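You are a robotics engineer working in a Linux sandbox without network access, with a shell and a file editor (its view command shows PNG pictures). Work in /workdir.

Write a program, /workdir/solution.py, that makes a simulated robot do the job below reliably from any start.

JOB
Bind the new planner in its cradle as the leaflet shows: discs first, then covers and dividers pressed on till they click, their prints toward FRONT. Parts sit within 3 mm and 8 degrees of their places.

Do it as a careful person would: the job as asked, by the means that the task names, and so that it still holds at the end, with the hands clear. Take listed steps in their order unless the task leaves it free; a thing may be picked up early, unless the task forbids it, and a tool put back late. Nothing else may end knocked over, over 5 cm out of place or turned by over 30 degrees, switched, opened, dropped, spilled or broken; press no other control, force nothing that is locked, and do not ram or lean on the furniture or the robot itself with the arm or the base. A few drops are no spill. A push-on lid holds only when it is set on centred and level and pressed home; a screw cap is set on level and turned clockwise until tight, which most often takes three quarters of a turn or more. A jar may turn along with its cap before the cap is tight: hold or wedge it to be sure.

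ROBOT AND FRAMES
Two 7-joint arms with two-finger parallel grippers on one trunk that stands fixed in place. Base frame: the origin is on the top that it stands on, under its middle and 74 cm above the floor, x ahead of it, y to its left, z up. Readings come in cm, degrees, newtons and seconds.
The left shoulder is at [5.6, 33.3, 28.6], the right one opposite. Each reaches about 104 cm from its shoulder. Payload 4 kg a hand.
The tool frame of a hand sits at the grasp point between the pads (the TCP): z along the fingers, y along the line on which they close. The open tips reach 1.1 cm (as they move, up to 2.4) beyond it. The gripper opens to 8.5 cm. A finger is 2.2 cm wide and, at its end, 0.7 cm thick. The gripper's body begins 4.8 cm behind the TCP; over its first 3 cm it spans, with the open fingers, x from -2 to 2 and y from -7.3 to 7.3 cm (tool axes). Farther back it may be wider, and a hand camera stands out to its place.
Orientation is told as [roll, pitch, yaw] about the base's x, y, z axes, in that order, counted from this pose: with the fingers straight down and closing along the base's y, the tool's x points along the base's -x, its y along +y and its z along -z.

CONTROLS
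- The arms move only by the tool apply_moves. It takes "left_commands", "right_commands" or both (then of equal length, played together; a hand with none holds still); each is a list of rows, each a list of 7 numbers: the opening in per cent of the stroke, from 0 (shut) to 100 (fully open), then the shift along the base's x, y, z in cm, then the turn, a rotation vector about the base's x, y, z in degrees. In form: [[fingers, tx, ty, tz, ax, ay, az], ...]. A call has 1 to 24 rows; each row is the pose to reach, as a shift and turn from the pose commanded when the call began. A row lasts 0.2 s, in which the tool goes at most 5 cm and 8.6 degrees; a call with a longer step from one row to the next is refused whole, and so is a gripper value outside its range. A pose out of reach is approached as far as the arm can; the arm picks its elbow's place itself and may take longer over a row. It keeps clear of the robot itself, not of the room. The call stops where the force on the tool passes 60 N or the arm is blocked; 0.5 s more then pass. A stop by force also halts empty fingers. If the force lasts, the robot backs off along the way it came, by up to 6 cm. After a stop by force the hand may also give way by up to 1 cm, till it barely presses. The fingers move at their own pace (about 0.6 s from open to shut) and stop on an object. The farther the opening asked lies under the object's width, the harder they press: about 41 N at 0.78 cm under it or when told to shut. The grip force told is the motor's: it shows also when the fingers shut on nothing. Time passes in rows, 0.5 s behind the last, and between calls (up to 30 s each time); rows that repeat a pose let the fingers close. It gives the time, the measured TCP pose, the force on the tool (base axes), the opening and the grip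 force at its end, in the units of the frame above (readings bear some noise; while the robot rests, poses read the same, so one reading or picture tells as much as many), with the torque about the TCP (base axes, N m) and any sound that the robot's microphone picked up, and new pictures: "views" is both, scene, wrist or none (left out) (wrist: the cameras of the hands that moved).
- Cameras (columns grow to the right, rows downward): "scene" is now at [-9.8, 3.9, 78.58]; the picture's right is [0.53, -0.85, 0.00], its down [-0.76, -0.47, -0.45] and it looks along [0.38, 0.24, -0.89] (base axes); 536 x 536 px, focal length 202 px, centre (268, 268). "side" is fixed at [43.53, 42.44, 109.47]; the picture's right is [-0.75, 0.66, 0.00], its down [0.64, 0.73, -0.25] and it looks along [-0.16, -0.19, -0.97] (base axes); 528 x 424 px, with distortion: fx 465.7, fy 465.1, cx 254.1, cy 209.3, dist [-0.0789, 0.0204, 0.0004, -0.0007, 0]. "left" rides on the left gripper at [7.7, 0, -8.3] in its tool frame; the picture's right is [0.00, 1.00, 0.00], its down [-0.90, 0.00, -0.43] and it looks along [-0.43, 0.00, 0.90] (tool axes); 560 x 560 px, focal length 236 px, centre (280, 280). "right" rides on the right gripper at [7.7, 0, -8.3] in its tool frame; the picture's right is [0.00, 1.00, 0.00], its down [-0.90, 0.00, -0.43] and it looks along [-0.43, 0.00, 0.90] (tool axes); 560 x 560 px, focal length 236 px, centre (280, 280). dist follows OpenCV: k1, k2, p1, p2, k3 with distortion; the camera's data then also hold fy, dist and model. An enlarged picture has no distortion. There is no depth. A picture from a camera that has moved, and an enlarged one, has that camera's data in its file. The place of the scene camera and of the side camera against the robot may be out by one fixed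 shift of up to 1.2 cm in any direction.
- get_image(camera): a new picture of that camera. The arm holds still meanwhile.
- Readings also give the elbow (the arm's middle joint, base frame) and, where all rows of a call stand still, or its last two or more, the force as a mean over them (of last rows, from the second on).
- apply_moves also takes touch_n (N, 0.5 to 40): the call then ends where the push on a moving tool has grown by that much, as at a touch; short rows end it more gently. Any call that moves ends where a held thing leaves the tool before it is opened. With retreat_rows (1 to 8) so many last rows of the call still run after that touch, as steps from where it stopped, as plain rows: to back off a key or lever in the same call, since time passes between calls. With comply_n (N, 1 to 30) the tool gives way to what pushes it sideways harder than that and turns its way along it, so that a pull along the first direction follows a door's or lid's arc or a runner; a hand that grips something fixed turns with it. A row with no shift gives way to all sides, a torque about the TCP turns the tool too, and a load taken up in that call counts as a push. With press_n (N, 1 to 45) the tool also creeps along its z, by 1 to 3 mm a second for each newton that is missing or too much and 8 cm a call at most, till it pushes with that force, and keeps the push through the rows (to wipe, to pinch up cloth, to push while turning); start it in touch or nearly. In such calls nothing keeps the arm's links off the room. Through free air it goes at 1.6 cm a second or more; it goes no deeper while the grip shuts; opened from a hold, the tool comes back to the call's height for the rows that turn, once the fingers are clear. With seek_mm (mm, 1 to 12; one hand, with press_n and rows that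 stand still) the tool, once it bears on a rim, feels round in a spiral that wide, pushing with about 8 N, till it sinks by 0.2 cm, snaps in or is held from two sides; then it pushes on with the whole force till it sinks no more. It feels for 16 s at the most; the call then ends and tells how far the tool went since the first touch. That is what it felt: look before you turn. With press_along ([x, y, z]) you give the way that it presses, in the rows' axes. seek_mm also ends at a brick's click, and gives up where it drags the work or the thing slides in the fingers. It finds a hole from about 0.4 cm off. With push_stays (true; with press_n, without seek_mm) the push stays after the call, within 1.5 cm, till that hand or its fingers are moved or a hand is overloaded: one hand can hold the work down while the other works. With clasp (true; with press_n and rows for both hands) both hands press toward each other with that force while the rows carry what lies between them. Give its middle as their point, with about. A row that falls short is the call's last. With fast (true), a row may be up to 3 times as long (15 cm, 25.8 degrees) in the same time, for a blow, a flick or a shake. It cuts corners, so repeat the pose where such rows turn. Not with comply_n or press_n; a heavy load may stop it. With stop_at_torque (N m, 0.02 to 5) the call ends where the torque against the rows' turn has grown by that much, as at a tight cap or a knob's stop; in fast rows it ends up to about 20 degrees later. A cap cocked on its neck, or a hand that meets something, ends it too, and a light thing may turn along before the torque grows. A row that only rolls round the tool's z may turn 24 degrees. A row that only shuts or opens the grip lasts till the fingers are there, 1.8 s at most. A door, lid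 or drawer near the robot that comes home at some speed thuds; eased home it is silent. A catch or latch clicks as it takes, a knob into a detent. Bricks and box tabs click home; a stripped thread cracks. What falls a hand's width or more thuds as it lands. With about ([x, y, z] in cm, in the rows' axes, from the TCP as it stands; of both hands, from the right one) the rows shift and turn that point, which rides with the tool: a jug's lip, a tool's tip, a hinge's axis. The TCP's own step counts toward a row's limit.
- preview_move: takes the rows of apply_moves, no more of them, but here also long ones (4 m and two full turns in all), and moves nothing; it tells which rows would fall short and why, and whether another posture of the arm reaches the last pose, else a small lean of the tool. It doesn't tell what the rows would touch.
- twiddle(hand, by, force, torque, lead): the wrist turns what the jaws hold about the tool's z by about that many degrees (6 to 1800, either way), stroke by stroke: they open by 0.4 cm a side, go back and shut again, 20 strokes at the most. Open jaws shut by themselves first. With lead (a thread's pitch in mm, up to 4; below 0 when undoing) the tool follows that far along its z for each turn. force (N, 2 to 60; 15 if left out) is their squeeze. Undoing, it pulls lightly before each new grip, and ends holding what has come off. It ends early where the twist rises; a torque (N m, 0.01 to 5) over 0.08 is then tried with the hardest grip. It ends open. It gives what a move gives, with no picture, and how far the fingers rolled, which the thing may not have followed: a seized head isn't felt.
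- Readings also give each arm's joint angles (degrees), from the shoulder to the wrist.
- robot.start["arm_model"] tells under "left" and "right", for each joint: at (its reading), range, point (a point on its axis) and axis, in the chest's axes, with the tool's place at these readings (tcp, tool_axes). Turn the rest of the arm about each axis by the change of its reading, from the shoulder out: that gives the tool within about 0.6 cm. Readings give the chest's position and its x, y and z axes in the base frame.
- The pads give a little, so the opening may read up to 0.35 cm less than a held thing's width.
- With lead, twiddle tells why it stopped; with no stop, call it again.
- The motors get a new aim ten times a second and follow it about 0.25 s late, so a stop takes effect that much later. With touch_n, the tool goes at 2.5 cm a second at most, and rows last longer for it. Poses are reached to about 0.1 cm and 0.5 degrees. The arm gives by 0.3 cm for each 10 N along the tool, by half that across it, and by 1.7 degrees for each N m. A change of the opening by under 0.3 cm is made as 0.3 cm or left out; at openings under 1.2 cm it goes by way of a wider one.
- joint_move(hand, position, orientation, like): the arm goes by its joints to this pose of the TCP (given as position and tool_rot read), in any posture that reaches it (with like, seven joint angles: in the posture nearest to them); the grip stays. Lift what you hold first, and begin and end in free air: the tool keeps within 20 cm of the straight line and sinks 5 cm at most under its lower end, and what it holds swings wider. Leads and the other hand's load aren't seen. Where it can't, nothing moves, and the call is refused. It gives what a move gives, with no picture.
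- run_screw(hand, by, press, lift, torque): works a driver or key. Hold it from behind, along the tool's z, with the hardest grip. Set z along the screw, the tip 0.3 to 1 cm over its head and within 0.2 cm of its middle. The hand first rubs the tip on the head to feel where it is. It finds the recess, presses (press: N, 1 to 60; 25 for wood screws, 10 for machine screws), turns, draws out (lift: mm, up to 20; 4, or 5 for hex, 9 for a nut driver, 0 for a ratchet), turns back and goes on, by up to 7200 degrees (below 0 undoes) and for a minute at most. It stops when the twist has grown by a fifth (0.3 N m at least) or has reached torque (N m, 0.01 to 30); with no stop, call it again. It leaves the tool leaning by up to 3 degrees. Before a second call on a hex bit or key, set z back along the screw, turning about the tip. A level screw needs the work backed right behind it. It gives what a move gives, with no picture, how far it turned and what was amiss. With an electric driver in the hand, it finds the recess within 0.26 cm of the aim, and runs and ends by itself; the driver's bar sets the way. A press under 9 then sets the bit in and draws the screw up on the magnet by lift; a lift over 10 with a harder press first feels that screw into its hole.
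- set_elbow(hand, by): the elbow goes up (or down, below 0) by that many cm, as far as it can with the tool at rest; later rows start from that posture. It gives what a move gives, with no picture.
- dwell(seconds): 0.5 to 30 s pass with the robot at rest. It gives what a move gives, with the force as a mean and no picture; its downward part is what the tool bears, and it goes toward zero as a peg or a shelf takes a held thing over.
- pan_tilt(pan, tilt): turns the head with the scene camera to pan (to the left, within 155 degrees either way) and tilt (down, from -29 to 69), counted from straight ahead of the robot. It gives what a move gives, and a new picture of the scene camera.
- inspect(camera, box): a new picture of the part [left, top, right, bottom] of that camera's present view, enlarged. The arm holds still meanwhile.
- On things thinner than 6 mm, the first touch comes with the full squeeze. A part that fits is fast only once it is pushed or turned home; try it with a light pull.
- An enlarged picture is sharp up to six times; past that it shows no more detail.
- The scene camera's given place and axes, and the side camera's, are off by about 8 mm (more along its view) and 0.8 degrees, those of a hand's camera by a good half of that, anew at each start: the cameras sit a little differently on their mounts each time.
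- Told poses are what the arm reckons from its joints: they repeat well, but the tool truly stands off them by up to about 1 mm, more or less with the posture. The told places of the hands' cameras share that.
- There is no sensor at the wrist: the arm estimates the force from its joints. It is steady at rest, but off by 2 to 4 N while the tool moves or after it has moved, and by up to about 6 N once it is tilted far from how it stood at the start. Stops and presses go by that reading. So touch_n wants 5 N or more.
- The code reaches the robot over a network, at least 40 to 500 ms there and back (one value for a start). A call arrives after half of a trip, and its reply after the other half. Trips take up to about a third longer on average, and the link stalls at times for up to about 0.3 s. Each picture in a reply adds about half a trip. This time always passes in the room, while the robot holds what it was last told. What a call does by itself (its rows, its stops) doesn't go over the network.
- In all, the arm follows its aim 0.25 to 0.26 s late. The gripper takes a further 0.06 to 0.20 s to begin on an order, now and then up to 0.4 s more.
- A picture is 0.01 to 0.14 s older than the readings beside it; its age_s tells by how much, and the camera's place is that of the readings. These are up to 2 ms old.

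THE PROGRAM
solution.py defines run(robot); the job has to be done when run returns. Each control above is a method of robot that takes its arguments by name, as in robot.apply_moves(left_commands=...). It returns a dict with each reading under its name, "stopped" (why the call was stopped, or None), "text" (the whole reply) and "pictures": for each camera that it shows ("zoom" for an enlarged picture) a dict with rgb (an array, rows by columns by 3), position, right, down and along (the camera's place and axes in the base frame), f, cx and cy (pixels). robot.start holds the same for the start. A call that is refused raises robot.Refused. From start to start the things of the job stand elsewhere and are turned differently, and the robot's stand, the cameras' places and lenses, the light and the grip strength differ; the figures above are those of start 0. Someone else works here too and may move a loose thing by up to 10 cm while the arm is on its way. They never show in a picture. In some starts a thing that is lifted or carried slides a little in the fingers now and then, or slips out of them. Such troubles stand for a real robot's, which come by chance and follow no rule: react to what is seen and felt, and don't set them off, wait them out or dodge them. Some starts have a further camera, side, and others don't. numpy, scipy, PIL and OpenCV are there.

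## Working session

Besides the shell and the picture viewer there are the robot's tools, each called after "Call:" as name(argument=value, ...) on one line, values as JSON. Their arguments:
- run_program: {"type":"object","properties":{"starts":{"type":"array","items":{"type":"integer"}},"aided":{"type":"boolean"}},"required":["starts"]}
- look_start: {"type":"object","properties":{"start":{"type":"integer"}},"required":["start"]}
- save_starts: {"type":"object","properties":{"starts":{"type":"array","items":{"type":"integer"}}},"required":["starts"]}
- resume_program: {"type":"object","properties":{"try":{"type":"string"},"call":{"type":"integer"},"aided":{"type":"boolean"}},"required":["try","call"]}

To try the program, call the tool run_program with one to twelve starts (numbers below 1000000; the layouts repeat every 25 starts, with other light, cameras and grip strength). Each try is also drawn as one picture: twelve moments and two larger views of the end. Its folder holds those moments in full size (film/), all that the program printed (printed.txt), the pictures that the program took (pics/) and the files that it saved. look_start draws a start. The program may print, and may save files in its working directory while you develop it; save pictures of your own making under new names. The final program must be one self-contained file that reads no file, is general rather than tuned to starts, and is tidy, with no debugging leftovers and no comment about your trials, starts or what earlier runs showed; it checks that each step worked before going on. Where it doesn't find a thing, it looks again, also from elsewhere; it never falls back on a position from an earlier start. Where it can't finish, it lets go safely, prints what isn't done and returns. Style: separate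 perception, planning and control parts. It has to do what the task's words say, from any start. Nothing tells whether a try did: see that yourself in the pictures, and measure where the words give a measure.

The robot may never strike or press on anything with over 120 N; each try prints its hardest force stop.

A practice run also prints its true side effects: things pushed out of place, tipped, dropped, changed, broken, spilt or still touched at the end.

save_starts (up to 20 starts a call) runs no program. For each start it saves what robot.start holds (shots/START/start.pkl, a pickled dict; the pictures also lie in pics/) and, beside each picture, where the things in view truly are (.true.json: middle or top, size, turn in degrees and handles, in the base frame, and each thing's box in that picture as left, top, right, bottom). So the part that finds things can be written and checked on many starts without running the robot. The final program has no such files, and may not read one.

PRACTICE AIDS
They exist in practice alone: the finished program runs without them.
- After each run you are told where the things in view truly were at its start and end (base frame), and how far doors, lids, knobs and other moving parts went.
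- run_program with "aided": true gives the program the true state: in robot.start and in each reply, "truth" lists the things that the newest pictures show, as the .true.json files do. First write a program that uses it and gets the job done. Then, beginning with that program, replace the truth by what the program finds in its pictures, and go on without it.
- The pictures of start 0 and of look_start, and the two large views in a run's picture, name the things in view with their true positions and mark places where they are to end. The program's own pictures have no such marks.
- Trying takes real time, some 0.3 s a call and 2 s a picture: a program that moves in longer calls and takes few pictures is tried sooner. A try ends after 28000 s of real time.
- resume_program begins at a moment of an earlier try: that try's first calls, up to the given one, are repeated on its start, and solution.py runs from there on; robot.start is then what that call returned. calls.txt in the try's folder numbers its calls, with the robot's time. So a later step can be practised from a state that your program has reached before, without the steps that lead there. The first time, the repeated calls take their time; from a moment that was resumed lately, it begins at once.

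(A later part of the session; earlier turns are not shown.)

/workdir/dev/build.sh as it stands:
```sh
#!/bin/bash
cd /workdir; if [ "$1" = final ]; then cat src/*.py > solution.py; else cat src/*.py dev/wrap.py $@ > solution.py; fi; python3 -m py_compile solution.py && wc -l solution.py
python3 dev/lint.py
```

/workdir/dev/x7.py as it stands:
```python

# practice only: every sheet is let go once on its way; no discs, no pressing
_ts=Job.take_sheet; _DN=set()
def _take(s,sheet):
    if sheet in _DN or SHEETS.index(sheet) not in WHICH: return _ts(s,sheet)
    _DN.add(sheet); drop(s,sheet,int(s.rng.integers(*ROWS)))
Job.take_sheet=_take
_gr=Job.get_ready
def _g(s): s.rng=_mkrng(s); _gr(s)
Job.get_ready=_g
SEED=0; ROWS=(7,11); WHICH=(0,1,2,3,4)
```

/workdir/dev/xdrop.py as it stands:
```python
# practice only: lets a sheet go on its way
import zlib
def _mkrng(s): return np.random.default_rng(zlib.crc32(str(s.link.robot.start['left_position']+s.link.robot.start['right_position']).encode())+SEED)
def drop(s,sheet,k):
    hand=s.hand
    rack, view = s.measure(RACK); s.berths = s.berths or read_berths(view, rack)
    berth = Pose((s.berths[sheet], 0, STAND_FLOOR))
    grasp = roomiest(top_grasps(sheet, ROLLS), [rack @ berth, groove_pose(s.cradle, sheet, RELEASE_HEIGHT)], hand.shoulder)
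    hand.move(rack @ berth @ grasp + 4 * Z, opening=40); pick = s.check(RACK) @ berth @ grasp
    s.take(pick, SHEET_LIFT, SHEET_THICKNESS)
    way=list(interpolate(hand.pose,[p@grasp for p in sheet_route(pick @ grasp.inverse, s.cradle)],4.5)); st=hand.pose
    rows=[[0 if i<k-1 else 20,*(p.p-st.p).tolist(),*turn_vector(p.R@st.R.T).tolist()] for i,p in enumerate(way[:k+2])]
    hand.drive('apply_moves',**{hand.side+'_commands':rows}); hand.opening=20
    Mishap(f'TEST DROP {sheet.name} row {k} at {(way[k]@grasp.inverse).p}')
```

```bash
cd /workdir && cat src/d_plan.py
```

```text
# ======================================================================================
# Planning
# ======================================================================================

DOWN = np.diag([1.0, -1.0, -1.0])  # fingers down, closing along y, with the camera in front
UPPER_ARM, FOREARM, WRIST_SETBACK, WRIST_FLEX, WRIST_ROLL = 42.1, 31.4, 31.0, 112, 165
ROLLS, PRESS_LEAN = range(-24, 25, 3), 9
DISC_LIFT, SHEET_LIFT, APPROACH = 5.3, 19.0, 3.0
STRAY_HOLDERS = (3, 2, 1, 0, 6, 5, 4)  # those that are easiest to come to first
CLEAR_HEIGHT = 26.0  # of the empty hand, over all that stands on the table
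FRONT_GAP = 5.5  # from the cradle's middle to a sheet that comes down before it
SWING_HEIGHT = 40.0  # of a hand that holds a sheet anyhow
HOVER_HEIGHT = POST_TOP + 2.5  # of a sheet's lower edge, while it is measured
RELEASE_HEIGHT = POST_TOP - 1.0  # of a sheet's lower edge, when both its corners are in their grooves


def leaning(angle):
    """The hand leant to the front, with the fingers pointing down and back."""
    return turn(angle * Y) @ DOWN


def fingertips_at(point, axes):
    return Pose(point - TIP_REACH * axes[:, 2], axes)


def interpolate(start, goals, step):
    """The poses, a row apart, from the start through the goals.

    The last row is short, since the arm lands exactly only after a short one.
    """
    for goal in goals:
        shift, spin = goal.p - start.p, turn_vector(goal.R @ start.R.T)
        count = int(max(length(shift) / step, length(spin) / 8)) + 1
        shares = list(np.arange(1, count + 1) / count)
        if goal is goals[-1] and length(shift) / count > 0.8:
            shares.insert(-1, 1 - 0.4 / length(shift))
        yield from (Pose(start.p + shift * share, turn(spin * share) @ start.R) for share in shares)
        start = goal


def survey_poses(shoulder):
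    """Places from which a hand overlooks its side of the table."""
    return [Pose((shoulder[0] + x, shoulder[1] * spread, z), DOWN)
            for x, spread, z in ((24, 1, 40), (26, 0.7, 32), (26, 1.5, 42))]


def parking_pose(shoulder):
    return Pose((shoulder[0] + 39, shoulder[1] * 1.35, 38), DOWN)


# Places to look from, each in the frame of what is looked at.
CALIBRATION_POSES = [Pose((4, 0, 21), turn(angle * Z) @ DOWN) for angle in (90, -90, 0)]
LOOKOUTS = {CRADLE.name: Pose((6, 0, 13), leaning(30)), BOARD.name: Pose((5, 8, 22), leaning(15)),
            RACK.name: Pose((8, 0, 36), leaning(10))}


def stray_lookouts(cradle, shoulder):
    return [cradle @ Pose((10, y, 26), leaning(10)) for y in (-15, 0, -30)] + survey_poses(shoulder)


def lookouts_round(point, shoulder):
    poses = [Pose((np.clip(point[0], 24, 31) + x, point[1] + y, z), leaning(lean))
             for x, y, z, lean in ((10, -18, 32, 10), (1, 0, 38, 0), (10, 18, 32, 10), (20, 0, 26, 25))]
    return [pose for pose in poses if in_reach(pose, shoulder)]


def watching_pose(cradle, shoulder):
    """Where the free hand watches the sheets from: in front of the cradle, toward its own side."""
    side = np.sign(cradle.inverse(shoulder)[1])
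    return cradle @ on_table(0, 0, 35 * side) @ Pose((25, 0, 23.5), leaning(55))


def waiting_pose(cradle, shoulder):
    """Where the free hand waits, clear of the working arm."""
    return watching_pose(cradle, shoulder) + (4, 30 * np.sign(shoulder[1]), 3)


def posture_for(pose, shoulder):
    """The joint angles for a pose with the elbow straight over the line from shoulder to wrist."""
    wrist = pose(-WRIST_SETBACK * Z) - shoulder
    bend = np.arccos(np.clip((wrist @ wrist - UPPER_ARM ** 2 - FOREARM ** 2) / (2 * UPPER_ARM * FOREARM), -1, 1))
    lift = (np.arctan2(length(wrist[:2]), wrist[2])
            - np.arctan2(FOREARM * np.sin(bend), UPPER_ARM + FOREARM * np.cos(bend)))
    bearing, lift, bend = np.degrees([np.arctan2(wrist[1], wrist[0]), lift, bend])
    forearm = turn(bearing * Z) @ turn((lift + bend) * Y)
    twist, flex, roll = Rotation.from_matrix(forearm.T @ pose.R @ turn(180 * Z)).as_euler("ZYZ", degrees=True)
    mirror = -np.sign(shoulder[1])
    return np.array([mirror * bearing, lift, 0, bend, -mirror * twist, flex, -mirror * roll])


def elbow_room(pose, shoulder):
    """How far a pose is from folding the arm against itself."""
    local = pose.inverse(shoulder)
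    return min(length(local + WRIST_SETBACK * Z) - 24.5, 2 * (length(local[:2]) - 11.2))


def in_reach(pose, shoulder):
    _, _, _, bend, _, flex, roll = posture_for(pose, shoulder)
    return elbow_room(pose, shoulder) > 0.5 and bend > 15 and flex < WRIST_FLEX and abs(roll) < WRIST_ROLL


def raised(pose, height, shoulder):
    """The pose at this height, with the hand leaning no more than the wrist allows there."""
    along = pose.R[:, 2]
    upright = unit(np.cross(Z, along)) * np.degrees(np.arctan2(length(along[:2]), -along[2]))
    poses = [Pose((*pose.p[:2], height), turn(share * upright) @ pose.R) for share in (0, 0.5, 1)]
    return next((high for high in poses if posture_for(high, shoulder)[5] < WRIST_FLEX), poses[-1])


def clearance(points, obstacles):
    """How far the points keep from the obstacles, which are pairs of a pose and its boxes."""
    gaps = []
    for pose, boxes in obstacles:
        walls, local = np.reshape(boxes, (-1, 3, 2)), pose.inverse(points)[:, None]
        gaps.append(np.maximum(walls[..., 0] - local, local - walls[..., 1]).max(-1).min(initial=np.inf))
    return min(gaps)


def sheet_boxes(sheet, x, z):
    """The boxes of a sheet that stands across x with its foot at z."""
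    body = (x - 0.4, x + 0.4, -sheet.half_length, sheet.half_length, z, z + sheet.shoulder)
    if sheet.tab is None:
        return [body]
    return [body, (*body[:2], sheet.tab - TAB_HALF_LENGTH, sheet.tab + TAB_HALF_LENGTH, z, z + sheet.height)]


def disc_box(centre):
    return tuple(np.ravel([(value - half, value + half) for value, half in zip(centre, (2.3, 0.5, 2.3))]))


def next_disc(in_slots, on_board, cradle, board, blocked):
    """The holder to take from and the slot to fill, or None if the board has no disc that is wanted."""
    for holder in np.argsort(length(board(HOLDERS) - cradle(30 * X))):
        for slot in (0, 6, 1, 5, 2, 4, 3):
            if in_slots[slot] is None and on_board[holder] == DISC_COLOURS[slot] and (holder, slot) not in blocked:
                return holder, slot
    return None


def disc_plan(slot):
    """The grasp in the disc's frame, and where the disc is let go in the cradle's.

    Beside a post there is no room for a finger: such a disc is held by its front and let roll in.
    """
    axes = leaning(30)
    if slot in (0, len(SLOTS) - 1):
        return fingertips_at(0.8 * X + FINGER_HALF_WIDTH * axes[:, 0], axes), Pose(SLOTS[slot] + (1.0, 0, 1.1))
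    return fingertips_at(-0.5 * axes[:, 2], axes), Pose(SLOTS[slot] + (-0.1, 0, 0.15))


def disc_route(disc, cradle, slot):
    """A disc's way from where it stands to the front of its slot, round the posts.

    It travels low and tilted, so that it can't roll far if it falls.
    """
    height = HOLDERS[0, 2] + DISC_LIFT
    corner = Pose((7.5, np.clip(cradle.inverse(disc.p)[1], -15, 15), height), turn(-31 * X))
    return [disc + DISC_LIFT * Z, cradle @ corner, cradle @ Pose((7.5, SLOTS[slot, 1], height))]


def in_holder(board, holder):
    """The pose of a disc in a holder, with its z pointing along its axis away from the cradle and its x up."""
    return board @ Pose(HOLDERS[holder], np.transpose([Z, -X, -Y]))


def hand_room(poses, pads, obstacles, shoulder):
    """How much room the hand has at these poses; below zero if too little."""
    if not in_reach(poses[0], shoulder):
        return -1
    fingers = clearance(np.vstack([pose(pads) for pose in poses]), obstacles)
    body = clearance(np.vstack([pose(HAND_BODY) for pose in poses]), obstacles) if fingers > -0.05 else -1
    return min(body, 2) + 4 * min(fingers, 0.3) if body > 0.2 else -1


def stray_plan(disc, holders, board, obstacles, shoulder):
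    """How to grip a stray disc across its diameter so that it can be stood in one of the holders, or None.

    Returns the disc's pose, turned about its axis as in the holder, the tool's pose in that frame, and the holder.
    """
    plans = []
    for lean, depth in product((30, 45, 60, 75, 90), (0, 0.35, 0.8)):
        axes = leaning(lean)
        grasp = Pose(-axes @ (FINGER_HALF_WIDTH - 0.3 - depth, 0, WIDE_TIP_REACH - 0.12 - depth), axes)
        usable = [holder for holder in holders
                  if hand_room([in_holder(board, holder) @ grasp], WIDE_PADS, obstacles, shoulder) > 1]
        for holder, flip, angle in product(usable[:1], (0, 180), range(0, 360, 10)):
            pose = disc @ Pose(R=turn(flip * X) @ turn(angle * Z))
            pick, start = pose @ grasp, pose @ grasp @ Pose(-APPROACH * Z)
            room = hand_room([pick, start], WIDE_PADS, obstacles, shoulder)
            if room >= 0 and in_reach(start + 6 * Z, shoulder) and abs(posture_for(pick, shoulder)[6]) < 135:
                plans.append((room + depth - 0.3 * pick.R[0, 2], pose, grasp, holder))
    return max(plans, key=lambda plan: plan[0])[1:] if plans else None


def stray_route(pick, goal, obstacles):
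    """The tool's lowest clear way with a stray disc: up, across with the camera to the front, and round to the goal."""
    for lift in range(2, 20):
        up = pick + lift * Z
        route = [up, Pose((*goal.p[:2], max(up.p[2], goal.p[2])), leaning(30)), goal]
        way = interpolate(up, route[1:], 1.0)
        if all(clearance(pose(np.vstack([WIDE_PADS, HAND_BODY])), obstacles) > 1 for pose in way):
            break
    return route


def groove_pose(cradle, sheet, height):
    return cradle @ Pose((GROOVES[SHEETS.index(sheet)], 0, height))


def sheet_route(berth, cradle):
    """A sheet's way from where it stands, round those that are bound, to the front of the cradle."""
    x, y, _ = cradle.inverse(berth.p)
    height = STAND_FLOOR + SHEET_LIFT
    return [berth + SHEET_LIFT * Z, cradle @ Pose((max(x, 4), 0.85 * y, height)),
            cradle @ Pose((FRONT_GAP, 0, height))]


def over_sheet(y, z, roll):
    """A tool pose in a sheet's frame, rolled in its plane, with the lower corner of the fingertips at z."""
    drop = FINGER_HALF_WIDTH * abs(np.sin(np.radians(roll)))
    return fingertips_at((0, y, z + drop), turn(roll * X) @ turn(90 * Z) @ DOWN)


def roomiest(poses, places, shoulder):
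    """Of tool poses in a sheet's frame, the most central and upright that leaves the arm room at its places."""
    def merit(pose):
        room = min(elbow_room(place @ pose, shoulder) for place in places)
        return min(room, 2.0) - 0.06 * abs(pose(TIP_REACH * Z)[1]) - 1.2 * abs(pose.R[1, 2])
    return max(poses, key=merit)


def top_grasps(sheet, rolls):
    """The grasps by which a sheet can be stood in its grooves."""
    spots = np.arange(-5, 6) if sheet.tab is None else sheet.tab + np.array([-1, 0, 1])
    return [over_sheet(y, sheet.height - grip_depth(sheet), roll) for y, roll in product(spots, rolls)]


def sheet_press(sheet, y, seat, shoulder):
    """The tool pose, leant a little to the front, that puts a corner of the shut fingertips on a sheet's top."""
    lean = Pose(sheet.height * Z, turn(PRESS_LEAN * Y)) @ Pose(-sheet.height * Z)
    poses = [lean @ over_sheet(y + FINGER_HALF_WIDTH * np.sign(roll), sheet.height, roll) for roll in ROLLS if roll]
    return seat @ roomiest(poses, [seat + -1.5 * Z], shoulder)


def press_spots(sheet):
    """Where to press a sheet: as near its middle as the top can be reached, then to either side."""
    if sheet.tab:
        inner = np.sign(sheet.tab) * (abs(sheet.tab) - TAB_HALF_LENGTH + 0.8)
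        return [inner] * 5
    return [0, 0, 3.5, -1, 0] if sheet.tab is None else [0, 0, 1.2, -1.2, 0]


def grip_depth(sheet):
    """The deepest grip at which the fingers stay over the sheets that are already bound."""
    cover_top = SHEETS[0].seat + SHEETS[0].height
    return 2.0 if sheet is SHEETS[0] else RELEASE_HEIGHT + sheet.height - cover_top - 0.3


def rim_grasps(sheet):
    """Grasps all round a sheet."""
    grasps = []
    for a, b in cut(sheet_outline(sheet._replace(tab=None)), 3.5):
        along = unit(a - b)
        edge = Pose((a + b) / 2 * (0, 1, 1), np.transpose([X, along, np.cross(X, along)]))
        grasps += [edge @ over_sheet(0, -2.5, roll) for roll in (-40, -20, 0, 20, 40)]
    return grasps


def pinch_plan(sheet, pose, grasps, obstacles, shoulder, tried):
    """How to take a loose sheet by one of the grasps, with the camera on either side; or None.

    Returns the grasp, and where the tool starts and shuts. The fingers may stand at a slant to the sheet,
    which then swings into line as it is lifted.
    """
    plans, with_sheet = [], obstacles + [(pose, sheet_boxes(sheet, 0, 0))]
    for grasp, side, slant in product(grasps, (0, 180), (0, 15, -15, 30, -30)):
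        grasp = grasp @ Pose(R=turn(side * Z))
        pick = pose @ grasp @ Pose(1.5 * Z, turn(slant * X)) @ Pose(-1.5 * Z)
        start = pick + -4.5 * (pose @ grasp).R[:, 2]
        if pick.R[2, 2] < 0.05 and not any(pick.is_near(other, 1.5, 20) for other in tried):
            room = min(hand_room([pick], NARROW_PADS, obstacles, shoulder),
                       hand_room([start + z * Z for z in (0, 3, 6, 10)], NARROW_PADS, with_sheet, shoulder))
            if room >= 0:
                strain = 0.1 * length(grasp.inverse(6 * Z)[:2]) + 0.05 * max(posture_for(start, shoulder)[5], 95)
                plans.append((room - strain - 0.06 * abs(slant) - pick.R[2, 2], grasp, start, pick))
    return max(plans, key=lambda plan: plan[0])[1:] if plans else None


def lifting_route(pick, pose, shoulder):
    """The tool's way up with a loose sheet: first along its slope, then to where it may swing freely over the table."""
    normal = pose.R[:, 0]
    out = pick + (2 * Z + 12 * (Z - normal * normal[2]))
    return [out, raised(Pose((min(out.p[0], 32), *out.p[1:]), out.R), SWING_HEIGHT, shoulder)]


def laying_route(sheet, grasp, cradle, camera_side):
    """The tool's way down till a sheet, however it is held, leans with its far edge on the table before the cradle."""
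    held = Pose(R=turn(45 * Y) @ turn(90 * camera_side * Z) @ DOWN) @ grasp.inverse
    corners = held(sheet_outline(sheet))[:, 0]
    down = (held + (cradle(7 * X) - (corners[:, 0].min(), corners[:, 1].mean(), corners[:, 2].min()))) @ grasp
    return [down + 5 * Z, down]


def sliding_route(sheet, pose, cradle, edge):
    """The open fingertips' way as they slide a lying sheet out onto free table or, from there, to the table's edge.

    At the edge, its top juts out askew, since the wrist can't bend far enough to take it from straight ahead.
    """
    (x, y, z), normal, free = pose(5.6 * Z), pose.R[:, 0] * np.sign(pose.R[2, 0]), edge - 6
    if z > 0.6 or x < free - 4:
        level = np.degrees(np.arctan(normal[1] / (normal[0] + 0.05)))
        stops = [(x, y, level), (free, y, level)]
    else:
        heading, middle = np.degrees(np.arctan2(pose.R[1, 2], pose.R[0, 2])), cradle.p[1]
        askew = np.copysign(45, sheet.tab * pose.R[2, 0] if sheet.tab else heading)
        half = ((heading - askew + 180) % 360 - 180) / 2
        stops = [(x, y, half), (free, y, half), (free, middle, half), (free, middle, 0), (free, middle, -half),
                 (edge - 3, middle, -half)]
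    fingertips = Pose(R=leaning(15)) @ Pose((0.1 - FINGER_HALF_WIDTH, 0, -OPEN_TIP_REACH))
    return [(on_table(*stop) + z * Z) @ fingertips for stop in stops]
```

```bash
cd /workdir && cat src/c_percep.py
```

```text
# ======================================================================================
# Perception
# ======================================================================================

RANDOM = np.random.default_rng(0)


class View:
    """A hand camera's picture, corrected for how the camera sits on its mount and for its white."""

    def __init__(self, picture, mount=Pose(), white=1.0):
        axes = np.array([picture["right"], picture["down"], picture["along"]], float).T
        self.told = Pose(picture["position"], Rotation.from_matrix(axes).as_matrix())
        self.pose = self.told @ mount
        self.rgb = (picture["rgb"] / white).astype(np.float32)
        self.size = np.array(self.rgb.shape[1::-1])
        self.f = picture["f"]
        self.centre = np.array([picture["cx"], picture["cy"]]) - 0.5

    def project(self, points, pose=None):
        local = (pose or self.pose).inverse(points)
        return self.centre + self.f * local[..., :2] / np.maximum(local[..., 2:], 0.1)

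    def shows(self, points):
        """Whether points lie in the picture, and short of the part that the fingers fill."""
        local, pixels = self.pose.inverse(points), self.project(points)
        inside = np.all((pixels > 3) & (pixels < self.size - 4), -1)
        return inside & (local[..., 2] > 2) & (local[..., 1] < 0.1 * local[..., 2])

    def point_at(self, pixels, height):
        """The points at the given height that the pixels show."""
        rays = np.insert(pixels - self.centre, 2, self.f, -1) @ self.pose.R.T
        return self.pose.p + rays * (height - self.pose.p[2]) / np.minimum(rays[..., 2:], -1)

    def free_of(self, things):
        """Which pixels show none of the things, each of which is given by its corners."""
        free = np.ones(self.rgb.shape[:2], np.uint8)
        for corners in things:
            cv2.fillConvexPoly(free, cv2.convexHull(self.project(corners).astype(np.int32)), 0)
        return free

    def colours(self, points):
        return sample(self.rgb, self.project(points))


def sample(image, pixels):
    flat = pixels.reshape(-1, pixels.shape[-2], 2).astype(np.float32)
    values = cv2.remap(image, flat[..., 0], flat[..., 1], cv2.INTER_LINEAR, borderMode=cv2.BORDER_REPLICATE)
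    return values.reshape(pixels.shape[:-1] + image.shape[2:])


def tint(rgb):
    """The logarithms of red over green and of green over blue, which shade hardly changes."""
    return -np.diff(np.log(rgb + 6), axis=-1)


def lightness(rgb):
    return np.log(rgb.mean(-1) + 6)


QUALITIES = {"light": lightness, "red": lambda rgb: tint(rgb)[..., 0],
             "wooden": lambda rgb: np.minimum(tint(rgb).sum(-1), 0.35)}


def hidden(eye, points, boxes):
    """Whether one of the boxes lies between the eye and each point."""
    walls = np.reshape(boxes, (1, -1, 3, 2)) + np.array([0.02, -0.02])
    rays = eye - points + 1e-9
    crossings = (walls - points[:, None, :, None]) / rays[:, None, :, None]
    enter, leave = crossings.min(-1).max(-1), crossings.max(-1).min(-1)
    return ((leave > enter) & (leave > 0) & (enter < 1)).any(1)


def visible(view, fixture, pose):
    """The pieces of a fixture's edges that the view shows, in the fixture's frame."""
    pieces, eye = cut(fixture.edges), pose.inverse(view.pose.p)
    keep = view.shows(pose(pieces)).all(1)
    for share in (0.2, 0.8):
        keep &= ~hidden(eye, share * pieces[:, 0] + (1 - share) * pieces[:, 1], fixture.boxes)
    return pieces[keep]


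def find_edges(image, pieces, reach):
    """For each drawn piece: a point on the clearest edge beside it, the normal, and the contrast."""
    middles, spans = pieces.mean(1), pieces[:, 1] - pieces[:, 0]
    normals = unit(spans) @ [[0, 1], [-1, 0]]
    offsets = np.arange(-reach - 2, reach + 2.1, 0.5)
    along = np.linspace(-0.4, 0.4, 9)[:, None, None] * spans[:, None, None]
    across = offsets[:, None] * normals[:, None, None]
    profiles = np.atleast_3d(sample(image, middles[:, None, None] + along + across).mean(1))
    slopes = length(profiles[:, 4:] + profiles[:, 3:-1] - profiles[:, 1:-3] - profiles[:, :-4]) / 3
    before, here, after, offsets = slopes[:, :-2], slopes[:, 1:-1], slopes[:, 2:], offsets[3:-3]
    peaks = here * ((here > before) & (here >= after))
    best = np.arange(len(pieces)), (np.sqrt(peaks) * np.exp(-(offsets / reach) ** 2)).argmax(1)
    fine = (after - before)[best] / np.maximum((2 * here - before - after)[best], 1e-6)
    return middles + (offsets[best[1]] + np.clip(fine, -1, 1) / 4)[:, None] * normals, normals, peaks[best]


def edge_share(image, pieces):
    """The share of the drawn pieces that lie on an edge of the image."""
    if len(pieces) < 5:
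        return 0.0
    marks, _, contrast = find_edges(image, pieces, 3)
    return np.mean(np.exp(-(length(marks - pieces.mean(1)) / 1.5) ** 2) * (contrast > 1.8))


def fit_edges(images, sketch, spread, reaches, start=None):
    """Finds the unknowns at which a model's edges lie on those of the images.

    sketch(unknowns) draws the model's pieces for each image, and spread tells how far from zero
    each unknown is likely to be. Returns the unknowns and the share of pieces that lie on an edge.
    """
    spread = np.array(spread, float)
    unknowns = np.zeros(len(spread)) if start is None else np.array(start, float)
    if min(map(len, sketch(unknowns))) < 8:
        return unknowns, 0.0

    def misses(values):
        return ((np.concatenate(sketch(values)).mean(1) - marks) * normals).sum(1)

    for reach in reaches:
        found = [find_edges(image, pieces, reach) for image, pieces in zip(images, sketch(unknowns))]
        marks, normals, contrast = map(np.concatenate, zip(*found))
        miss, step = misses(unknowns), np.zeros(len(spread))
        slopes = np.stack([misses(unknowns + d) - miss for d in np.diag(spread / 1000)], 1) * 1000
        for scale in reach / np.array([1, 2, 4, 5, 6]):
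            weights = np.clip((contrast - 1) / 4, 0, 1) / (1 + ((miss + slopes @ step) / scale) ** 2) ** 2
            step = -np.linalg.solve(slopes.T @ (slopes * weights[:, None]) + np.eye(len(spread)),
                                    slopes.T @ (weights * miss) + unknowns / spread)
        unknowns = unknowns + step * spread
    return unknowns, np.mean([edge_share(image, pieces) for image, pieces in zip(images, sketch(unknowns))])


def best_fit(images, sketch, spread, reaches, starts):
    return max((fit_edges(images, sketch, spread, reaches, start) for start in starts), key=lambda fit: fit[1])


def search_table(view, marks, taken):
    """The place on the table that best shows the marks, at least a hand's span from those taken; and its score."""
    cell, half = 0.3, 52
    ground = np.stack(np.meshgrid(np.arange(0, 54, cell), view.pose.p[1] + np.arange(-66, 66, cell), 0,
                                  indexing="ij"), -1)[:, :, 0]
    allowed = view.shows(ground)
    for point in taken:
        allowed &= length(ground - point) > 14
    layers = []
    for quality, outlines in marks:
        pieces = cut(outlines)
        level = ground + pieces[0, 0, 2] * Z
        plan = QUALITIES[quality](cv2.GaussianBlur(view.colours(level), (0, 0), 0.5))
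        rise = np.stack(np.gradient(plan), -1) * view.shows(level)[..., None]
        layers.append((cv2.GaussianBlur(rise / (length(rise)[..., None] + 0.04), (0, 0), 0.6), pieces))
    best = (None, -1.0)
    for heading in range(-44, 46, 2):
        score = 0
        for rise, pieces in layers:
            turned = on_table(0, 0, heading)(pieces)[..., :2]
            kernel = np.zeros((2 * half + 1, 2 * half + 1, 2), np.float32)
            inward = unit(turned[:, 1] - turned[:, 0]) @ [[0, 1], [-1, 0]]
            np.add.at(kernel, tuple(np.round(turned.mean(1) / cell + half).astype(int).T), inward)
            score += sum(cv2.filter2D(rise[..., k], -1, kernel[..., k], borderType=cv2.BORDER_CONSTANT)
                         for k in (0, 1))
        score = score * allowed / sum(len(pieces) for _, pieces in layers)
        if score.max() > best[1]:
            best = on_table(*ground.reshape(-1, 3)[score.argmax(), :2], heading), score.max()
    return best


def spot(views, fixture, taken=()):
    """A fixture's rough pose by the view that shows it best, or None."""
    pose, score = max((search_table(view, fixture.marks, taken) for view in views), key=lambda found: found[1])
    return pose if score > 0.3 else None


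def fit_fixture(view, fixture, pose):
    """A fixture's exact pose, or None if it isn't near the given one."""
    pieces = visible(view, fixture, pose)
    shifts = np.linspace(-1.6, 1.6, 5)
    shift, _ = best_fit([view.rgb], lambda six: [view.project((pose @ nudge(six))(pieces))],
                        (2, 2, 0.1, 0.1, 0.1, 4), (8, 8, 5, 3, 3), lattice(shifts, shifts, 0, 0, 0, 0))
    lengthwise = abs(pieces[:, 1, 1] - pieces[:, 0, 1]) > 0.01
    shares = [edge_share(view.rgb, view.project((pose @ nudge(shift))(pieces[way])))
              for way in (lengthwise, ~lengthwise)]
    return pose @ on_table(*shift[[0, 1, 5]]) if min(shares) > 0.45 else None


def refit(view, fixture, pose):
    """A fixture's pose as the arm reckons it in its present posture, or None if it has been moved."""
    pieces = visible(view, fixture, pose)
    shift, share = fit_edges([view.rgb], lambda six: [view.project((pose @ nudge(six))(pieces))],
                             (0.3, 0.3, 0.1, 0.1, 0.1, 0.6), (8, 6, 4, 3, 3))
    return pose @ on_table(*shift[[0, 1, 5]]) if share > 0.6 and nudge(shift).is_near(Pose(), 0.6, 1) else None


def measure_white(view, cradle):
    """The colour that the camera gives to the white cradle."""
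    points = np.vstack([lattice(2.85, np.linspace(-8, 8, 30), 2.7), lattice(1.67, (-9, 9), np.linspace(4, 7, 8))])
    colours = view.colours(cradle(points))
    colours = colours[colours.max(1) <= max(245, np.percentile(colours.max(1), 30))] + 1
    return np.median(colours / colours.mean(1, keepdims=True), 0)


def register(view, fixture, pose):
    """Corrects the view's camera pose by a fixture that it shows. Returns whether that worked."""
    pieces = pose(visible(view, fixture, pose))
    shifts = np.linspace(-1.2, 1.2, 5)
    shift, share = best_fit([view.rgb], lambda six: [view.project(pieces, view.pose @ nudge(six))],
                            (0.7, 0.7, 0.7, 0.6, 0.6, 0.6), (10, 8, 5, 4, 3, 3), lattice(shifts, shifts, 0, 0, 0, 0))
    view.pose = view.pose @ nudge(shift)
    return share > 0.6


def calibrate(views, cradle, finger_view):
    """The cradle's exact pose and the camera's mount, or None.

    The views, registered to the cradle, differ by a roll of the hand and so tell the tool's axis.
    The view of the open fingers tells the rest.
    """
    seen = [visible(view, EMPTY_CRADLE, cradle) for view in views]

    def sketch(unknowns):
        pose, mount = cradle @ nudge(unknowns[:6]), nudge(unknowns[6:12])
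        return ([view.project(pose(pieces), view.told @ mount) for view, pieces in zip(views, seen)]
                + [finger_view.project(pad_outlines(*unknowns[12:] + (4.27, 1.05, 0.15)), CAMERA @ mount)])

    spread = np.array([2, 2, 0.1, 0.2, 0.2, 4, 0.5, 0.5, 0.8, 0.6, 0.6, 0.6, 0.05, 0.05, 0.05])
    registered = np.concatenate([view.project(cradle(pieces)) for view, pieces in zip(views, seen)])
    start = least_squares(lambda unknowns: np.append(0.1 * (np.concatenate(sketch(unknowns)[:-1]) - registered),
                                                     unknowns / spread), 0 * spread).x
    unknowns, share = fit_edges([view.rgb for view in views + [finger_view]], sketch, spread, (10, 8, 5, 3, 3), start)
    return (cradle @ on_table(*unknowns[[0, 1, 5]]), nudge(unknowns[6:12])) if share > 0.6 else None


def disc_masks(rgb):
    """Which of the colours are those of a gold disc, and which those of a red one, whose gloss is pink."""
    redness, yellowness = np.moveaxis(tint(rgb), -1, 0)
    return {"gold": (yellowness > 0.48) & (redness < 0.4) & (redness > 0),
            "red": (redness > 0.6) | (redness > 0.18) & (yellowness < 0) & (lightness(rgb) > 4.8)}


def read_disc(view, place):
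    """The colour of the disc that stands at a place, or None. One that lies there shows its colour beside it too."""
    top = np.array([turn(angle * Y) @ Z for angle in range(-30, 71, 5)]) * (DISC_RADIUS - 0.2)
    masks = disc_masks(view.colours(place(top + lattice(0, (-0.2, 0, 0.2), 0)[:, None])))
    share, colour = max((mask.mean(1).max(), colour) for colour, mask in masks.items())
    drum = [turn(angle * Y) @ (0, y, DISC_RADIUS) for angle in range(0, 360, 10) for y in (-0.8, 0.8)]
    beside = cv2.convexHull(view.project(place(drum)).astype(np.float32))[:, 0]
    return colour if share > 0.55 and disc_masks(sample(view.rgb, beside))[colour].mean() < 0.18 else None


def read_discs(view, pose, centres):
    return [read_disc(view, pose @ Pose(centre)) for centre in centres]


def disc_contour(view, pose):
    """The pieces of a disc's contour in the view. The pose's z is the disc's axis."""
    angles = np.linspace(0, 2 * np.pi, 37)
    radial = np.stack([np.cos(angles), np.sin(angles), 0 * angles], 1)
    rim = (DISC_RADIUS - DISC_FILLET) * radial
    outward = unit(np.cross(np.cross(Z, radial), pose.inverse(view.pose.p) - rim))
    outward *= np.sign(pose.inverse(view.pose.p)[2])
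    points = rim + (DISC_THICKNESS / 2 - DISC_FILLET) * np.tanh(8 * outward) * Z + DISC_FILLET * outward
    pixels = view.project(pose(points))
    return np.stack([pixels[:-1], pixels[1:]], 1)


def spot_strays(view, known):
    """The colour and pixel of each patch that may be a disc, largest first. known: the corners of other things."""
    free, patches = view.free_of(known), []
    for colour, mask in disc_masks(cv2.GaussianBlur(view.rgb, (0, 0), 1)).items():
        _, _, stats, pixels = cv2.connectedComponentsWithStats(mask * free)
        for area, pixel in zip(stats[1:, cv2.CC_STAT_AREA], pixels[1:]):
            point = view.point_at(pixel, 0)
            area = area * (view.pose.inverse(point)[2] / view.f) ** 2
            if 1.5 < area < 45 and 3 < point[0] < 45 and view.shows(point):
                patches.append((area, colour, pixel))
    return [patch[1:] for patch in sorted(patches, key=lambda patch: -patch[0])]


def fit_stray(views, colour, points):
    """The pose of a disc that lies or leans anyhow near one of the points, with z along its axis; or None."""
    masks = [cv2.GaussianBlur(100 * disc_masks(view.rgb)[colour].astype(np.float32), (0, 0), 3) for view in views]
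    face = np.array([turn(angle * Z) @ X * radius for angle in range(0, 360, 15) for radius in (1.2, 2.0)])
    tilts = [np.eye(3)] + [turn(angle * Z) @ turn(tilt * Y) for angle in range(0, 360, 90) for tilt in (35, 75)]
    spread, fits = (1, 1, 1, 25, 25), []
    for guess in (Pose(point, axes) for point in points for axes in tilts):
        def sketch(five):
            return [disc_contour(view, guess @ nudge([*five, 0])) for view in views]

        rough, _ = fit_edges(masks, sketch, spread, (40, 30, 20, 12, 8))
        exact, share = fit_edges([view.rgb for view in views], sketch, spread, (6, 4, 3), rough)
        pose = guess @ nudge([*exact, 0])
        fits.append((pose, share * np.mean([disc_masks(view.colours(pose(face)))[colour] for view in views])))
    pose, score = max(fits, key=lambda fit: fit[1])
    return pose if score > 0.25 else None


def fit_held_disc(view, expected):
    """The pose of a disc that is held across its diameter, on which it may have tipped."""
    shift, share = best_fit([view.rgb], lambda five: [disc_contour(view, expected @ nudge([*five, 0]))],
                            (0.3, 0.05, 0.3, 2, 12), (12, 8, 5, 3, 3), lattice(0, 0, (-0.3, 0, 0.3), 0, (-12, 0, 12)))
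    return expected @ nudge([*shift, 0]) if share > 0.6 else expected


def read_berths(view, rack):
    """The x of each sheet's berth in the full rack, by the strips of their faces that show."""
    looks = []
    for x in BERTHS:
        colours = view.colours(rack(lattice(x + np.linspace(0.5, 1.1, 4), np.linspace(-7, 7, 40), 11.5)))
        looks.append([*np.median(tint(colours), 0), np.median(lightness(colours)), 5 * tint(colours)[:, 0].std()])
    expected = np.array([[*sheet.tint, sheet.lightness, sheet.patterned] for sheet in SHEETS])
    _, order = linear_sum_assignment(expected @ np.transpose(looks), maximize=True)
    return dict(zip(SHEETS, BERTHS[order]))


def face_look(view, pose):
    """The prevailing tint on the face of a sheet at about this pose, and how much it varies."""
    tints = tint(view.colours(pose(lattice(0, np.linspace(-7, 7, 30), np.linspace(3, 9, 15)))))
    return np.median(tints, 0), tints[:, 0].std()


def name_sheet(view, pose):
    """The sheet whose print the view shows at about this pose."""
    face_tint, variation = face_look(view, pose)
    return min(SHEETS, key=lambda sheet: length(face_tint - sheet.tint) + 0.4 * (sheet.patterned != (variation > 0.18)))


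def fit_sheet(view, sheet, pose, cradle):
    """The pose of a sheet that has shifted and turned in its own plane from the given one, or None."""
    pieces = cut(sheet_outline(sheet))
    obstacles = POSTS + [(-DISC_RADIUS, DISC_RADIUS, -8, 8, 0, 5.6)]
    pieces = pieces[view.shows(pose(pieces)).all(1)
                    & ~hidden(cradle.inverse(view.pose.p), (cradle.inverse @ pose)(pieces.mean(1)), obstacles)]
    # At the end nearest to the camera, the edges of the sheets behind crowd that of this one.
    plain = pieces[pieces[..., 1].mean(1) * np.sign(pose.inverse(view.pose.p)[1]) < sheet.half_length - 0.01]

    def moved(unknowns):
        return pose @ about_middle(sheet, nudge([0, *unknowns, 0, 0]))

    likeness = 100 * np.exp(-(length(tint(view.rgb) - face_look(view, pose)[0]) / 0.25) ** 2)
    rough, _ = best_fit([cv2.GaussianBlur(likeness, (0, 0), 1.5)], lambda three: [view.project(moved(three)(pieces))],
                        (1, 1, 6), (14, 10, 6, 4), lattice((-0.8, 0, 0.8), (-1.2, -0.4, 0.4), (-7, 0, 7)))
    exact, share = fit_edges([view.rgb], lambda three: [view.project(moved(three)(plain))], (1, 1, 6), (4, 3, 3), rough)
    return moved(exact) if share > 0.5 else None


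def hue_mask(view, sheet):
    """Which pixels have the hue of a sheet's face."""
    tints, hue = tint(cv2.GaussianBlur(view.rgb, (0, 0), 1)), unit(np.array(sheet.tint))
    mask = (tints @ hue > 0.1 + 0.3 * length(sheet.tint)) & (unit(tints) @ hue > 0.93)
    return cv2.morphologyEx(mask.astype(np.uint8), cv2.MORPH_CLOSE, np.ones((9, 9), np.uint8))


def white_mask(view, cradle):
    """Which pixels on the table are whiter than it is, as the back of the patterned cover is."""
    rgb = cv2.GaussianBlur(view.rgb, (0, 0), 1.5)
    ahead = cradle.inverse(view.point_at(np.indices(view.size).T, 0))[..., 0]
    table = (ahead > -5) & (ahead < 32) & (view.free_of([cradle(CRADLE.corners)]) > 0)
    usual = np.median(rgb[table], 0)
    return table & (length(tint(rgb)) < 0.6 * length(tint(usual))) & (lightness(rgb) > lightness(usual) - 0.3)


def search_sheet(views, masks, sheet, centres):
    """The pose near one of the centres at which the masks fill a sheet's outline and end there; and its score.

    Of many random poses the best are kept and varied, less and less.
    """
    masks = [np.pad(mask[1:-1, 1:-1].astype(np.float32), 1) for mask in masks]
    pieces = cut(sheet_outline(sheet)) - sheet.height / 2 * Z
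    rim, outward = pieces.mean(1), np.cross(unit(pieces[:, 1] - pieces[:, 0]), X)
    turns = Rotation.from_quat(RANDOM.normal(size=(len(centres), 4)))
    for reach in np.geomspace(3, 0.1, 30):
        margin = (0.15 + reach / 2) * outward
        probes = np.stack([rim - margin, 0.6 * rim, rim + margin, rim])[:, None] @ turns.inv().as_matrix()
        probes += centres[:, None]
        filled = np.mean([sample(mask, view.project(probes[:3])) for view, mask in zip(views, masks)], (0, 3))
        scores = (0.8, 0.2, -0.7) @ filled + 0.05 * np.minimum(probes[3, ..., 2].min(1), 0)
        best = np.argsort(-scores)[:50].repeat(16)
        found = Pose(centres[best[0]], turns[best[0]].as_matrix()) @ Pose(-sheet.height / 2 * Z), scores.max()
        steps = RANDOM.normal(0, reach, (len(best), 6)) * RANDOM.random((len(best), 1))
        flips = Rotation.from_rotvec(RANDOM.choice(FLIPS, len(best)), degrees=True)
        centres, turns = centres[best] + steps[:, :3], Rotation.from_rotvec(steps[:, 3:] / 5) * turns[best] * flips
    return found


def fit_outline(views, sheet, pose):
    """The pose near the given one at which a sheet's outline lies on the views' edges, and the share that does."""
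    faces = [cut(sheet_outline(sheet)) * (np.sign(pose.inverse(view.pose.p)[0]), 1, 1) for view in views]

    def sketch(six):
        return [view.project((pose @ about_middle(sheet, nudge(six)))(face)) for view, face in zip(views, faces)]

    shift, share = fit_edges([view.rgb for view in views], sketch, (0.5, 0.5, 0.5, 3, 3, 3), (8, 6, 4, 3, 3))
    return pose @ about_middle(sheet, nudge(shift)), share


def spot_sheet(views, sheet, cradle):
    """The likeliest pose of a sheet that lies or leans anyhow."""
    middle = np.mean([view.pose.p[1] for view in views])
    centres = lattice(np.arange(10, 46, 1.5), middle + np.arange(-30, 30, 1.5), np.arange(0, 15, 2))
    choices, found = [[hue_mask(view, sheet) for view in views]], []
    if sheet.patterned:
        choices.append([white_mask(view, cradle) for view in views])
    for masks in 3 * choices:
        pose, score = search_sheet(views, masks, sheet, centres)
        pose, share = fit_outline(views, sheet, pose)
        found.append((pose, score * share))
    return max(found, key=lambda fit: fit[1])[0]


def notch_contrast(view, pose):
    """How much the places of a sheet's notches differ from those beside them."""
    shades = np.log(view.colours(pose(SLOTS * Y + lattice(0, (-0.6, 0, 0.6), 0.8)[:, None])) + 6)
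    return np.median(length(np.diff(shades, axis=0)).min(0))


def shows_print(view, sheet, pose):
    """Whether there is ink on the side of a divider's tab, or of a cover, that the view shows."""
    y, half, z = (0, 7, (3, 11)) if sheet.tab is None else (sheet.tab, 1.6, (11.6, 12.4))
    shades = lightness(view.colours(pose(lattice(0, np.linspace(y - half, y + half, 50), np.linspace(*z, 8)))))
    return np.median(shades) - np.percentile(shades, 8) > 0.3


def fit_loose_sheet(views, sheet, rough):
    """The exact pose of a sheet that is about at the given one, though maybe another way round; or None."""
    frontal = max(views, key=lambda view: abs(unit(rough.inverse(view.pose.p) - sheet.height / 2 * Z)[0]))
    fits = []
    for flip in FLIPS:
        pose, share = fit_outline(views, sheet, rough @ about_middle(sheet, Pose(R=turn(flip))))
        faces_view = pose.inverse(frontal.pose.p)[0] > 0
        print_agrees = sheet is SHEETS[0] or shows_print(frontal, sheet, pose) == faces_view
        notches = min(np.mean([notch_contrast(view, pose) for view in views]), 0.3)
        fits.append((share + 0.1 * print_agrees + 0.5 * notches + 0.01 * np.trace(pose.R), pose, share))
    _, pose, share = max(fits, key=lambda fit: fit[0])
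    return pose if share > 0.55 else None


def find_table_edge(views, cradle):
    """The x of the table's front edge: the one line at its height on which all the views agree."""
    places = cradle.p[0] + np.arange(10, 35, 0.1)
    strip = lattice(places, np.arange(-22, 23), 0).reshape(len(places), -1, 3)
    shades = np.log([view.colours(strip + view.pose.p * Y) + 6 for view in views])
    return places[np.median(length(shades[:, 6:] - shades[:, :-6]), 2).min(0).argmax() + 3]
```

```bash
cd /workdir && sed -i "s/^    Mishap(f'TEST DROP/    raise Mishap(f'TEST DROP/" dev/xdrop.py && cat dev/wrap.py dev/s.py dev/use.py dev/ed.py dev/l.sh && dev/build.sh dev/xdrop.py dev/x7.py
```

```text
# ---------------- dev logging ----------------
import time as _time, pickle as _pickle, traceback as _tb
np.set_printoptions(suppress=True,linewidth=200,precision=2)
_LOG=open('log.txt','w'); _SC={}; _ST={'n':0,'job':None}
def _log(*a): print(*a,file=_LOG,flush=True)
def _fmt(r):
    if isinstance(r,Pose): return f'<{r.p} {turn_vector(r.R)}>'
    if isinstance(r,(Sheet,Fixture)): return r.name
    if isinstance(r,dict): return {_fmt(k):_fmt(v) for k,v in r.items()}
    if isinstance(r,(tuple,list)): return '('+' '.join(str(_fmt(x)) for x in r)+')'
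    if isinstance(r,(float,np.floating)): return round(float(r),2)
    if isinstance(r,View): return 'view'
    return r
def _spy(name,score=None,extra=None):
    if name not in globals(): return
    f=globals()[name]
    def g(*a,**k):
        r=f(*a,**k); _SC[name]=r
        if score!='quiet': _log('  *',name,_fmt(r),_fmt(_SC[score][1]) if score in _SC else '',extra(r,*a) if extra else '')
        return r
    globals()[name]=g
for _n in('search_table','fit_edges','best_fit'): _spy(_n,'quiet')
for _n,_s in(('fit_fixture','best_fit'),('register','best_fit'),('calibrate','fit_edges'),('read_discs',None),('read_berths',None),('next_disc',None),('sheet_grasp',None),('spot_strays',None),('stray_grasp',None)): _spy(_n,_s)
_spy('refit','fit_edges',lambda r,v,f,p:(f.name,len(visible(v,f,p)),_SC['fit_edges'][0]))
_spy('fit_stray',None,lambda r,v,c,g:r and f'{c} n {r.R[:,2]} share {np.array([edge_share(x.rgb,disc_contour(x,r)) for x in v])}'); _spy('fit_held_disc','best_fit',lambda r,v,e:_fmt(e.inverse@r)); _spy('search_table'); _spy('name_sheet',None,lambda r,v,p:_fmt(face_look(v,p)))
_spy('fit_sheet','fit_edges',lambda r,v,s,p,c:'' if r is None else f'REL {_fmt(c.inverse@r)} MOVED {_fmt(p.inverse@r)}')
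_spy('spot_sheet'); _spy('find_table_edge'); _spy('pinch_plan',None,lambda r,s,p,*a:r and f'slant {turn_vector((p@r[0]).R.T@r[1].R)[0]:.0f}')
_spy('fit_loose_sheet',None,lambda r,v,s,p:r and f"mid {r(s.height/2*Z)} n {r.R[:,0]} up {r.R[:,2]} share {fit_outline(v,s,r)[1]:.2f} TRUE {[(t['centre'],t['tilt']) for t in _ST['job'].link.readings.get('truth',[]) if s.name.lower() in t['name']]}")
class _R:
    def __init__(s,r): s.r=r; s.start=r.start; s.Refused=r.Refused
    def __getattr__(s,name):
        def f(**k):
            _ST['n']+=1
            try: r=getattr(s.r,name)(**k)
            except s.r.Refused as e: _log(_ST['n'],name,'REFUSED',e); raise
            h=k.get('hand') or k.get('camera') or ('left' if 'left_commands' in k else 'right')
            if name in('get_image','inspect'):
                j=_ST['job']; a=[x for x in(j.hand,j.watcher) if x.side==h][0] if j else None
                p=list(r['pictures'].values())[0]
                _pickle.dump(dict(pic=p,tool=(r.get(h+'_position'),r.get(h+'_tool_rot')),mount=(a.mount.p,a.mount.R) if a else None,white=a.white if a else 1,truth=r.get('truth'),cradle=(j.cradle.p,j.cradle.R) if j and j.places.get('cradle') else None,stands={n:(q.p,q.R) for n,q in j.places.items() if q} if j else None),open(f"v{_ST['n']:03d}.pkl",'wb'))
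                _log(_ST['n'],name,h,_tb.extract_stack()[-4].name,r.get('heard') or '')
            elif name=='preview_move': _log(_ST['n'],name,r['text'][:300])
            else:
                notes=[l for l in r['text'].split('\n') if l and not l.startswith(('left_','right_','time_s','chest','head','truth')) and 'allow a turn' not in l]
                who=[x.name for x in _tb.extract_stack()[:-2] if x.name not in('move','swing','fingers','drive','go','rise')][-1]
                _log(_ST['n'],who,'J' if name=='joint_move' else '',h[0],r['time_s'],r[h+'_position'],r[h+'_tool_rot'],'F',r[h+'_ft_force'],'gap',r[h+'_finger_gap'],'q',np.round(r[h+'_joint angles']).astype(int),*(['STOP',r['stopped'][11:60]] if r['stopped'] else []),*[x[:110] for x in notes if not x.startswith('stopped')])
            return r
        return f
for _E in (Trouble,Mishap):
    def _ei(s,*a): Exception.__init__(s,*a); _log('  !!',type(s).__name__,*a,[x.name for x in _tb.extract_stack()[-4:-1]])
    _E.__init__=_ei
_run=run; _init=Job.__init__
def _i(s,r): _init(s,r); _ST['job']=s
Job.__init__=_i
def run(robot):
    try: _run(_R(robot))
    except BaseException: _log(_tb.format_exc()); raise
    j=_ST['job']; _log('END',j.in_slots,[s.name for s in j.bound],j.link.readings['time_s'])
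import sys,re,glob,pickle,numpy as np
for d in sorted(sum([glob.glob(f'/workdir/runs/{a}_*' if '_' not in a else f'/workdir/runs/{a}') for a in sys.argv[1:]],[]),key=lambda s:(s.split('/')[-1][:3],int(re.findall(r'start(\d+)',s)[0]))):
    L=open(d+'/log.txt').read().split('\n'); n=0; ev=[]; sc={}; stops={}
    for l in L:
        m=re.match(r'(\d+) (\w+)',l)
        if m: n=int(m[1]); who=m[2]
        if '!!' in l: ev.append(f'{n}:'+l[5:].split('[')[0].strip()[:60]+'@'+l.split("'")[-4])
        if 'REFUSED' in l or 'Error' in l: ev.append(l[:90])
        if 'thud' in l: ev.append(f'{n}:thud')
        if 'STOP' in l: stops[who]=stops.get(who,0)+1
        m=re.match(r'  \* (search_table|fit_fixture|refit|register|calibrate|fit_sheet) (?:\(?<.*?>\)?|True) (\d\.\d+)',l)
        if m: sc.setdefault(m[1],[]).append(float(m[2]))
    print(d.split('/')[-1],n,'calls',L[-2].split()[-1],'s | stops',stops,'| min',' '.join(f'{k[:7]} {min(v)}' for k,v in sc.items()))
    for e in ev: print('     ',e)
import pickle, json, glob, sys, time, os
for _f in sorted(glob.glob('/workdir/src/*.py')): exec(compile(open(_f).read(),_f,'exec'))
sys.path.insert(0,'/workdir/dev')
from mont import montage
np.set_printoptions(suppress=True,linewidth=170,precision=2)
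def load(f): return pickle.load(open(f,'rb'))
def show(p): return None if p is None else (p.p[:2].round(2).tolist(),round(float(p.heading),1))
def draw(view,ends,k=2,col=(0,200,0),im=None):
    if im is None: im=cv2.resize(view.rgb[...,::-1].clip(0,255).astype(np.uint8),None,fx=k,fy=k,interpolation=cv2.INTER_CUBIC)
    for e in ends:
        if e.ndim==1: cv2.circle(im,tuple(np.round((e+.5)*k-.5).astype(int)),1,col,-1); continue
        m=e.mean(0); e=m+(e-m)*.6
        a,b=[tuple(np.round(((p+.5)*k-.5)*16).astype(int)) for p in e]
        cv2.line(im,a,b,col,1,cv2.LINE_AA,4)
    return im
SC=[]
def spy(name):
    f=globals()[name]
    def g(*a,**k):
        r=f(*a,**k); SC.append((name,r[1] if isinstance(r,tuple) else r)); return r
    globals()[name]=g
for _n in('search_table','fit_edges','best_fit','edge_share'): spy(_n)
def last(name,n=1): return np.round([v for k,v in SC if k==name][-n:],2)
import re
def rec(run,n,raw=False):
    d=load(f'runs/{run}/v{n:03d}.pkl'); v=View(d['pic']) if raw or not d['mount'] else View(d['pic'],Pose(*d['mount']),d['white'])
    v.cradle=Pose(*d['cradle']) if d['cradle'] else None; v.stands={k:Pose(*p) for k,p in d['stands'].items()}; v.truth=d['truth']; return v
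def shots(run):
    tool={}; out=[]
    for l in open(f'runs/{run}/log.txt'):
        m=re.match(r'(\d+) \w+ J? ([lr]) [\d.]+ (\[.*?\]) (\[.*?\])',l)
        if m: tool[m[2]]=Pose(eval(m[3]),Rotation.from_euler('xyz',eval(m[4]),degrees=True).as_matrix()@ZERO_AXES)
        m=re.match(r'(\d+) (inspect|get_image) (\w+) (\w+)',l)
        if m: out.append((int(m[1]),m[3][0],m[4],tool.get(m[3][0])))
    return out
def sub(f,a,b):
    s=open(f).read(); assert a in s,(f,a); open(f,'w').write(s.replace(a,b))
def between(f,a,b,new):
    s=open(f).read(); i=s.index(a); j=s.index(b,i) if b else len(s); open(f,'w').write(s[:i]+new+s[j:])
A,B,C,D,E,F=['/workdir/src/'+n+'.py' for n in('a_head','b_parts','c_percep','d_plan','e_control','f_job')]; W='/workdir/dev/wrap.py'
#!/bin/bash
awk -v a=$2 -v b=$3 '/^[0-9]+ /{n=$1} n>=a&&n<=b' /workdir/runs/$1/log.txt | sed -E 's/ +/ /g; s/\[ /[/g' | cut -c1-${4:-175}
1617 solution.py
```

Call:
run_program(starts=[2], aided=true)

```text
start 2: the program ran to its end; ended at 513 s after 271 calls; force stops 0; side effects: none; picture: runs/034_start2/film.png
truly, at the start (base frame, cm): binding cradle middle [18.0, -27.0, 3.6], turned 90.0 degrees; gold binding disc middle [26.1, -51.3, 3.0], turned 180.0 degrees; red binding disc middle [26.1, -64.8, 3.0], turned 180.0 degrees; gold binding disc middle [18.1, -53.5, 3.0], turned 180.0 degrees; red binding disc middle [18.1, -58.0, 3.0], turned 180.0 degrees; gold binding disc middle [26.1, -60.3, 3.0], turned 180.0 degrees; red binding disc middle [26.1, -55.8, 3.0], turned 180.0 degrees; gold binding disc middle [18.1, -62.5, 3.0], turned 180.0 degrees; plain cover middle [26.0, 3.8, 7.2], turned 81.0 degrees; december divider middle [17.7, 5.1, 7.4], turned 81.0 degrees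; november divider middle [29.8, 3.1, 7.3], turned 81.0 degrees; october divider middle [13.2, 5.9, 7.4], turned 81.0 degrees; floral cover middle [21.9, 4.4, 7.2], turned 81.0 degrees; disc board middle [22.0, -58.0, 1.0], turned 90.0 degrees
truly, at the end (base frame, cm): binding cradle middle [18.0, -27.0, 3.6], turned 90.0 degrees; gold binding disc middle [18.1, -34.6, 3.4], turned 0.0 degrees; red binding disc middle [18.2, -27.0, 3.4], turned -180.0 degrees; gold binding disc middle [18.0, -29.6, 3.4], turned 180.0 degrees; red binding disc middle [18.0, -21.9, 3.4], turned -180.0 degrees; gold binding disc middle [18.1, -19.4, 3.4], turned 0.0 degrees; red binding disc middle [18.1, -32.1, 3.4], turned 180.0 degrees; gold binding disc middle [18.0, -24.5, 3.4], turned 180.0 degrees; plain cover middle [16.9, -26.9, 10.6], turned -90.0 degrees; december divider middle [17.7, 5.1, 7.4], turned 81.0 degrees; november divider middle [29.8, 3.1, 7.3], turned 81.0 degrees; october divider middle [13.2, 5.9, 7.4], turned 81.0 degrees; floral cover middle [21.9, 4.4, 7.2], turned 81.0 degrees
Stopped, since the plain cover didn't click home. Not done: plain cover, December divider, November divider, October divider, floral cover.
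```

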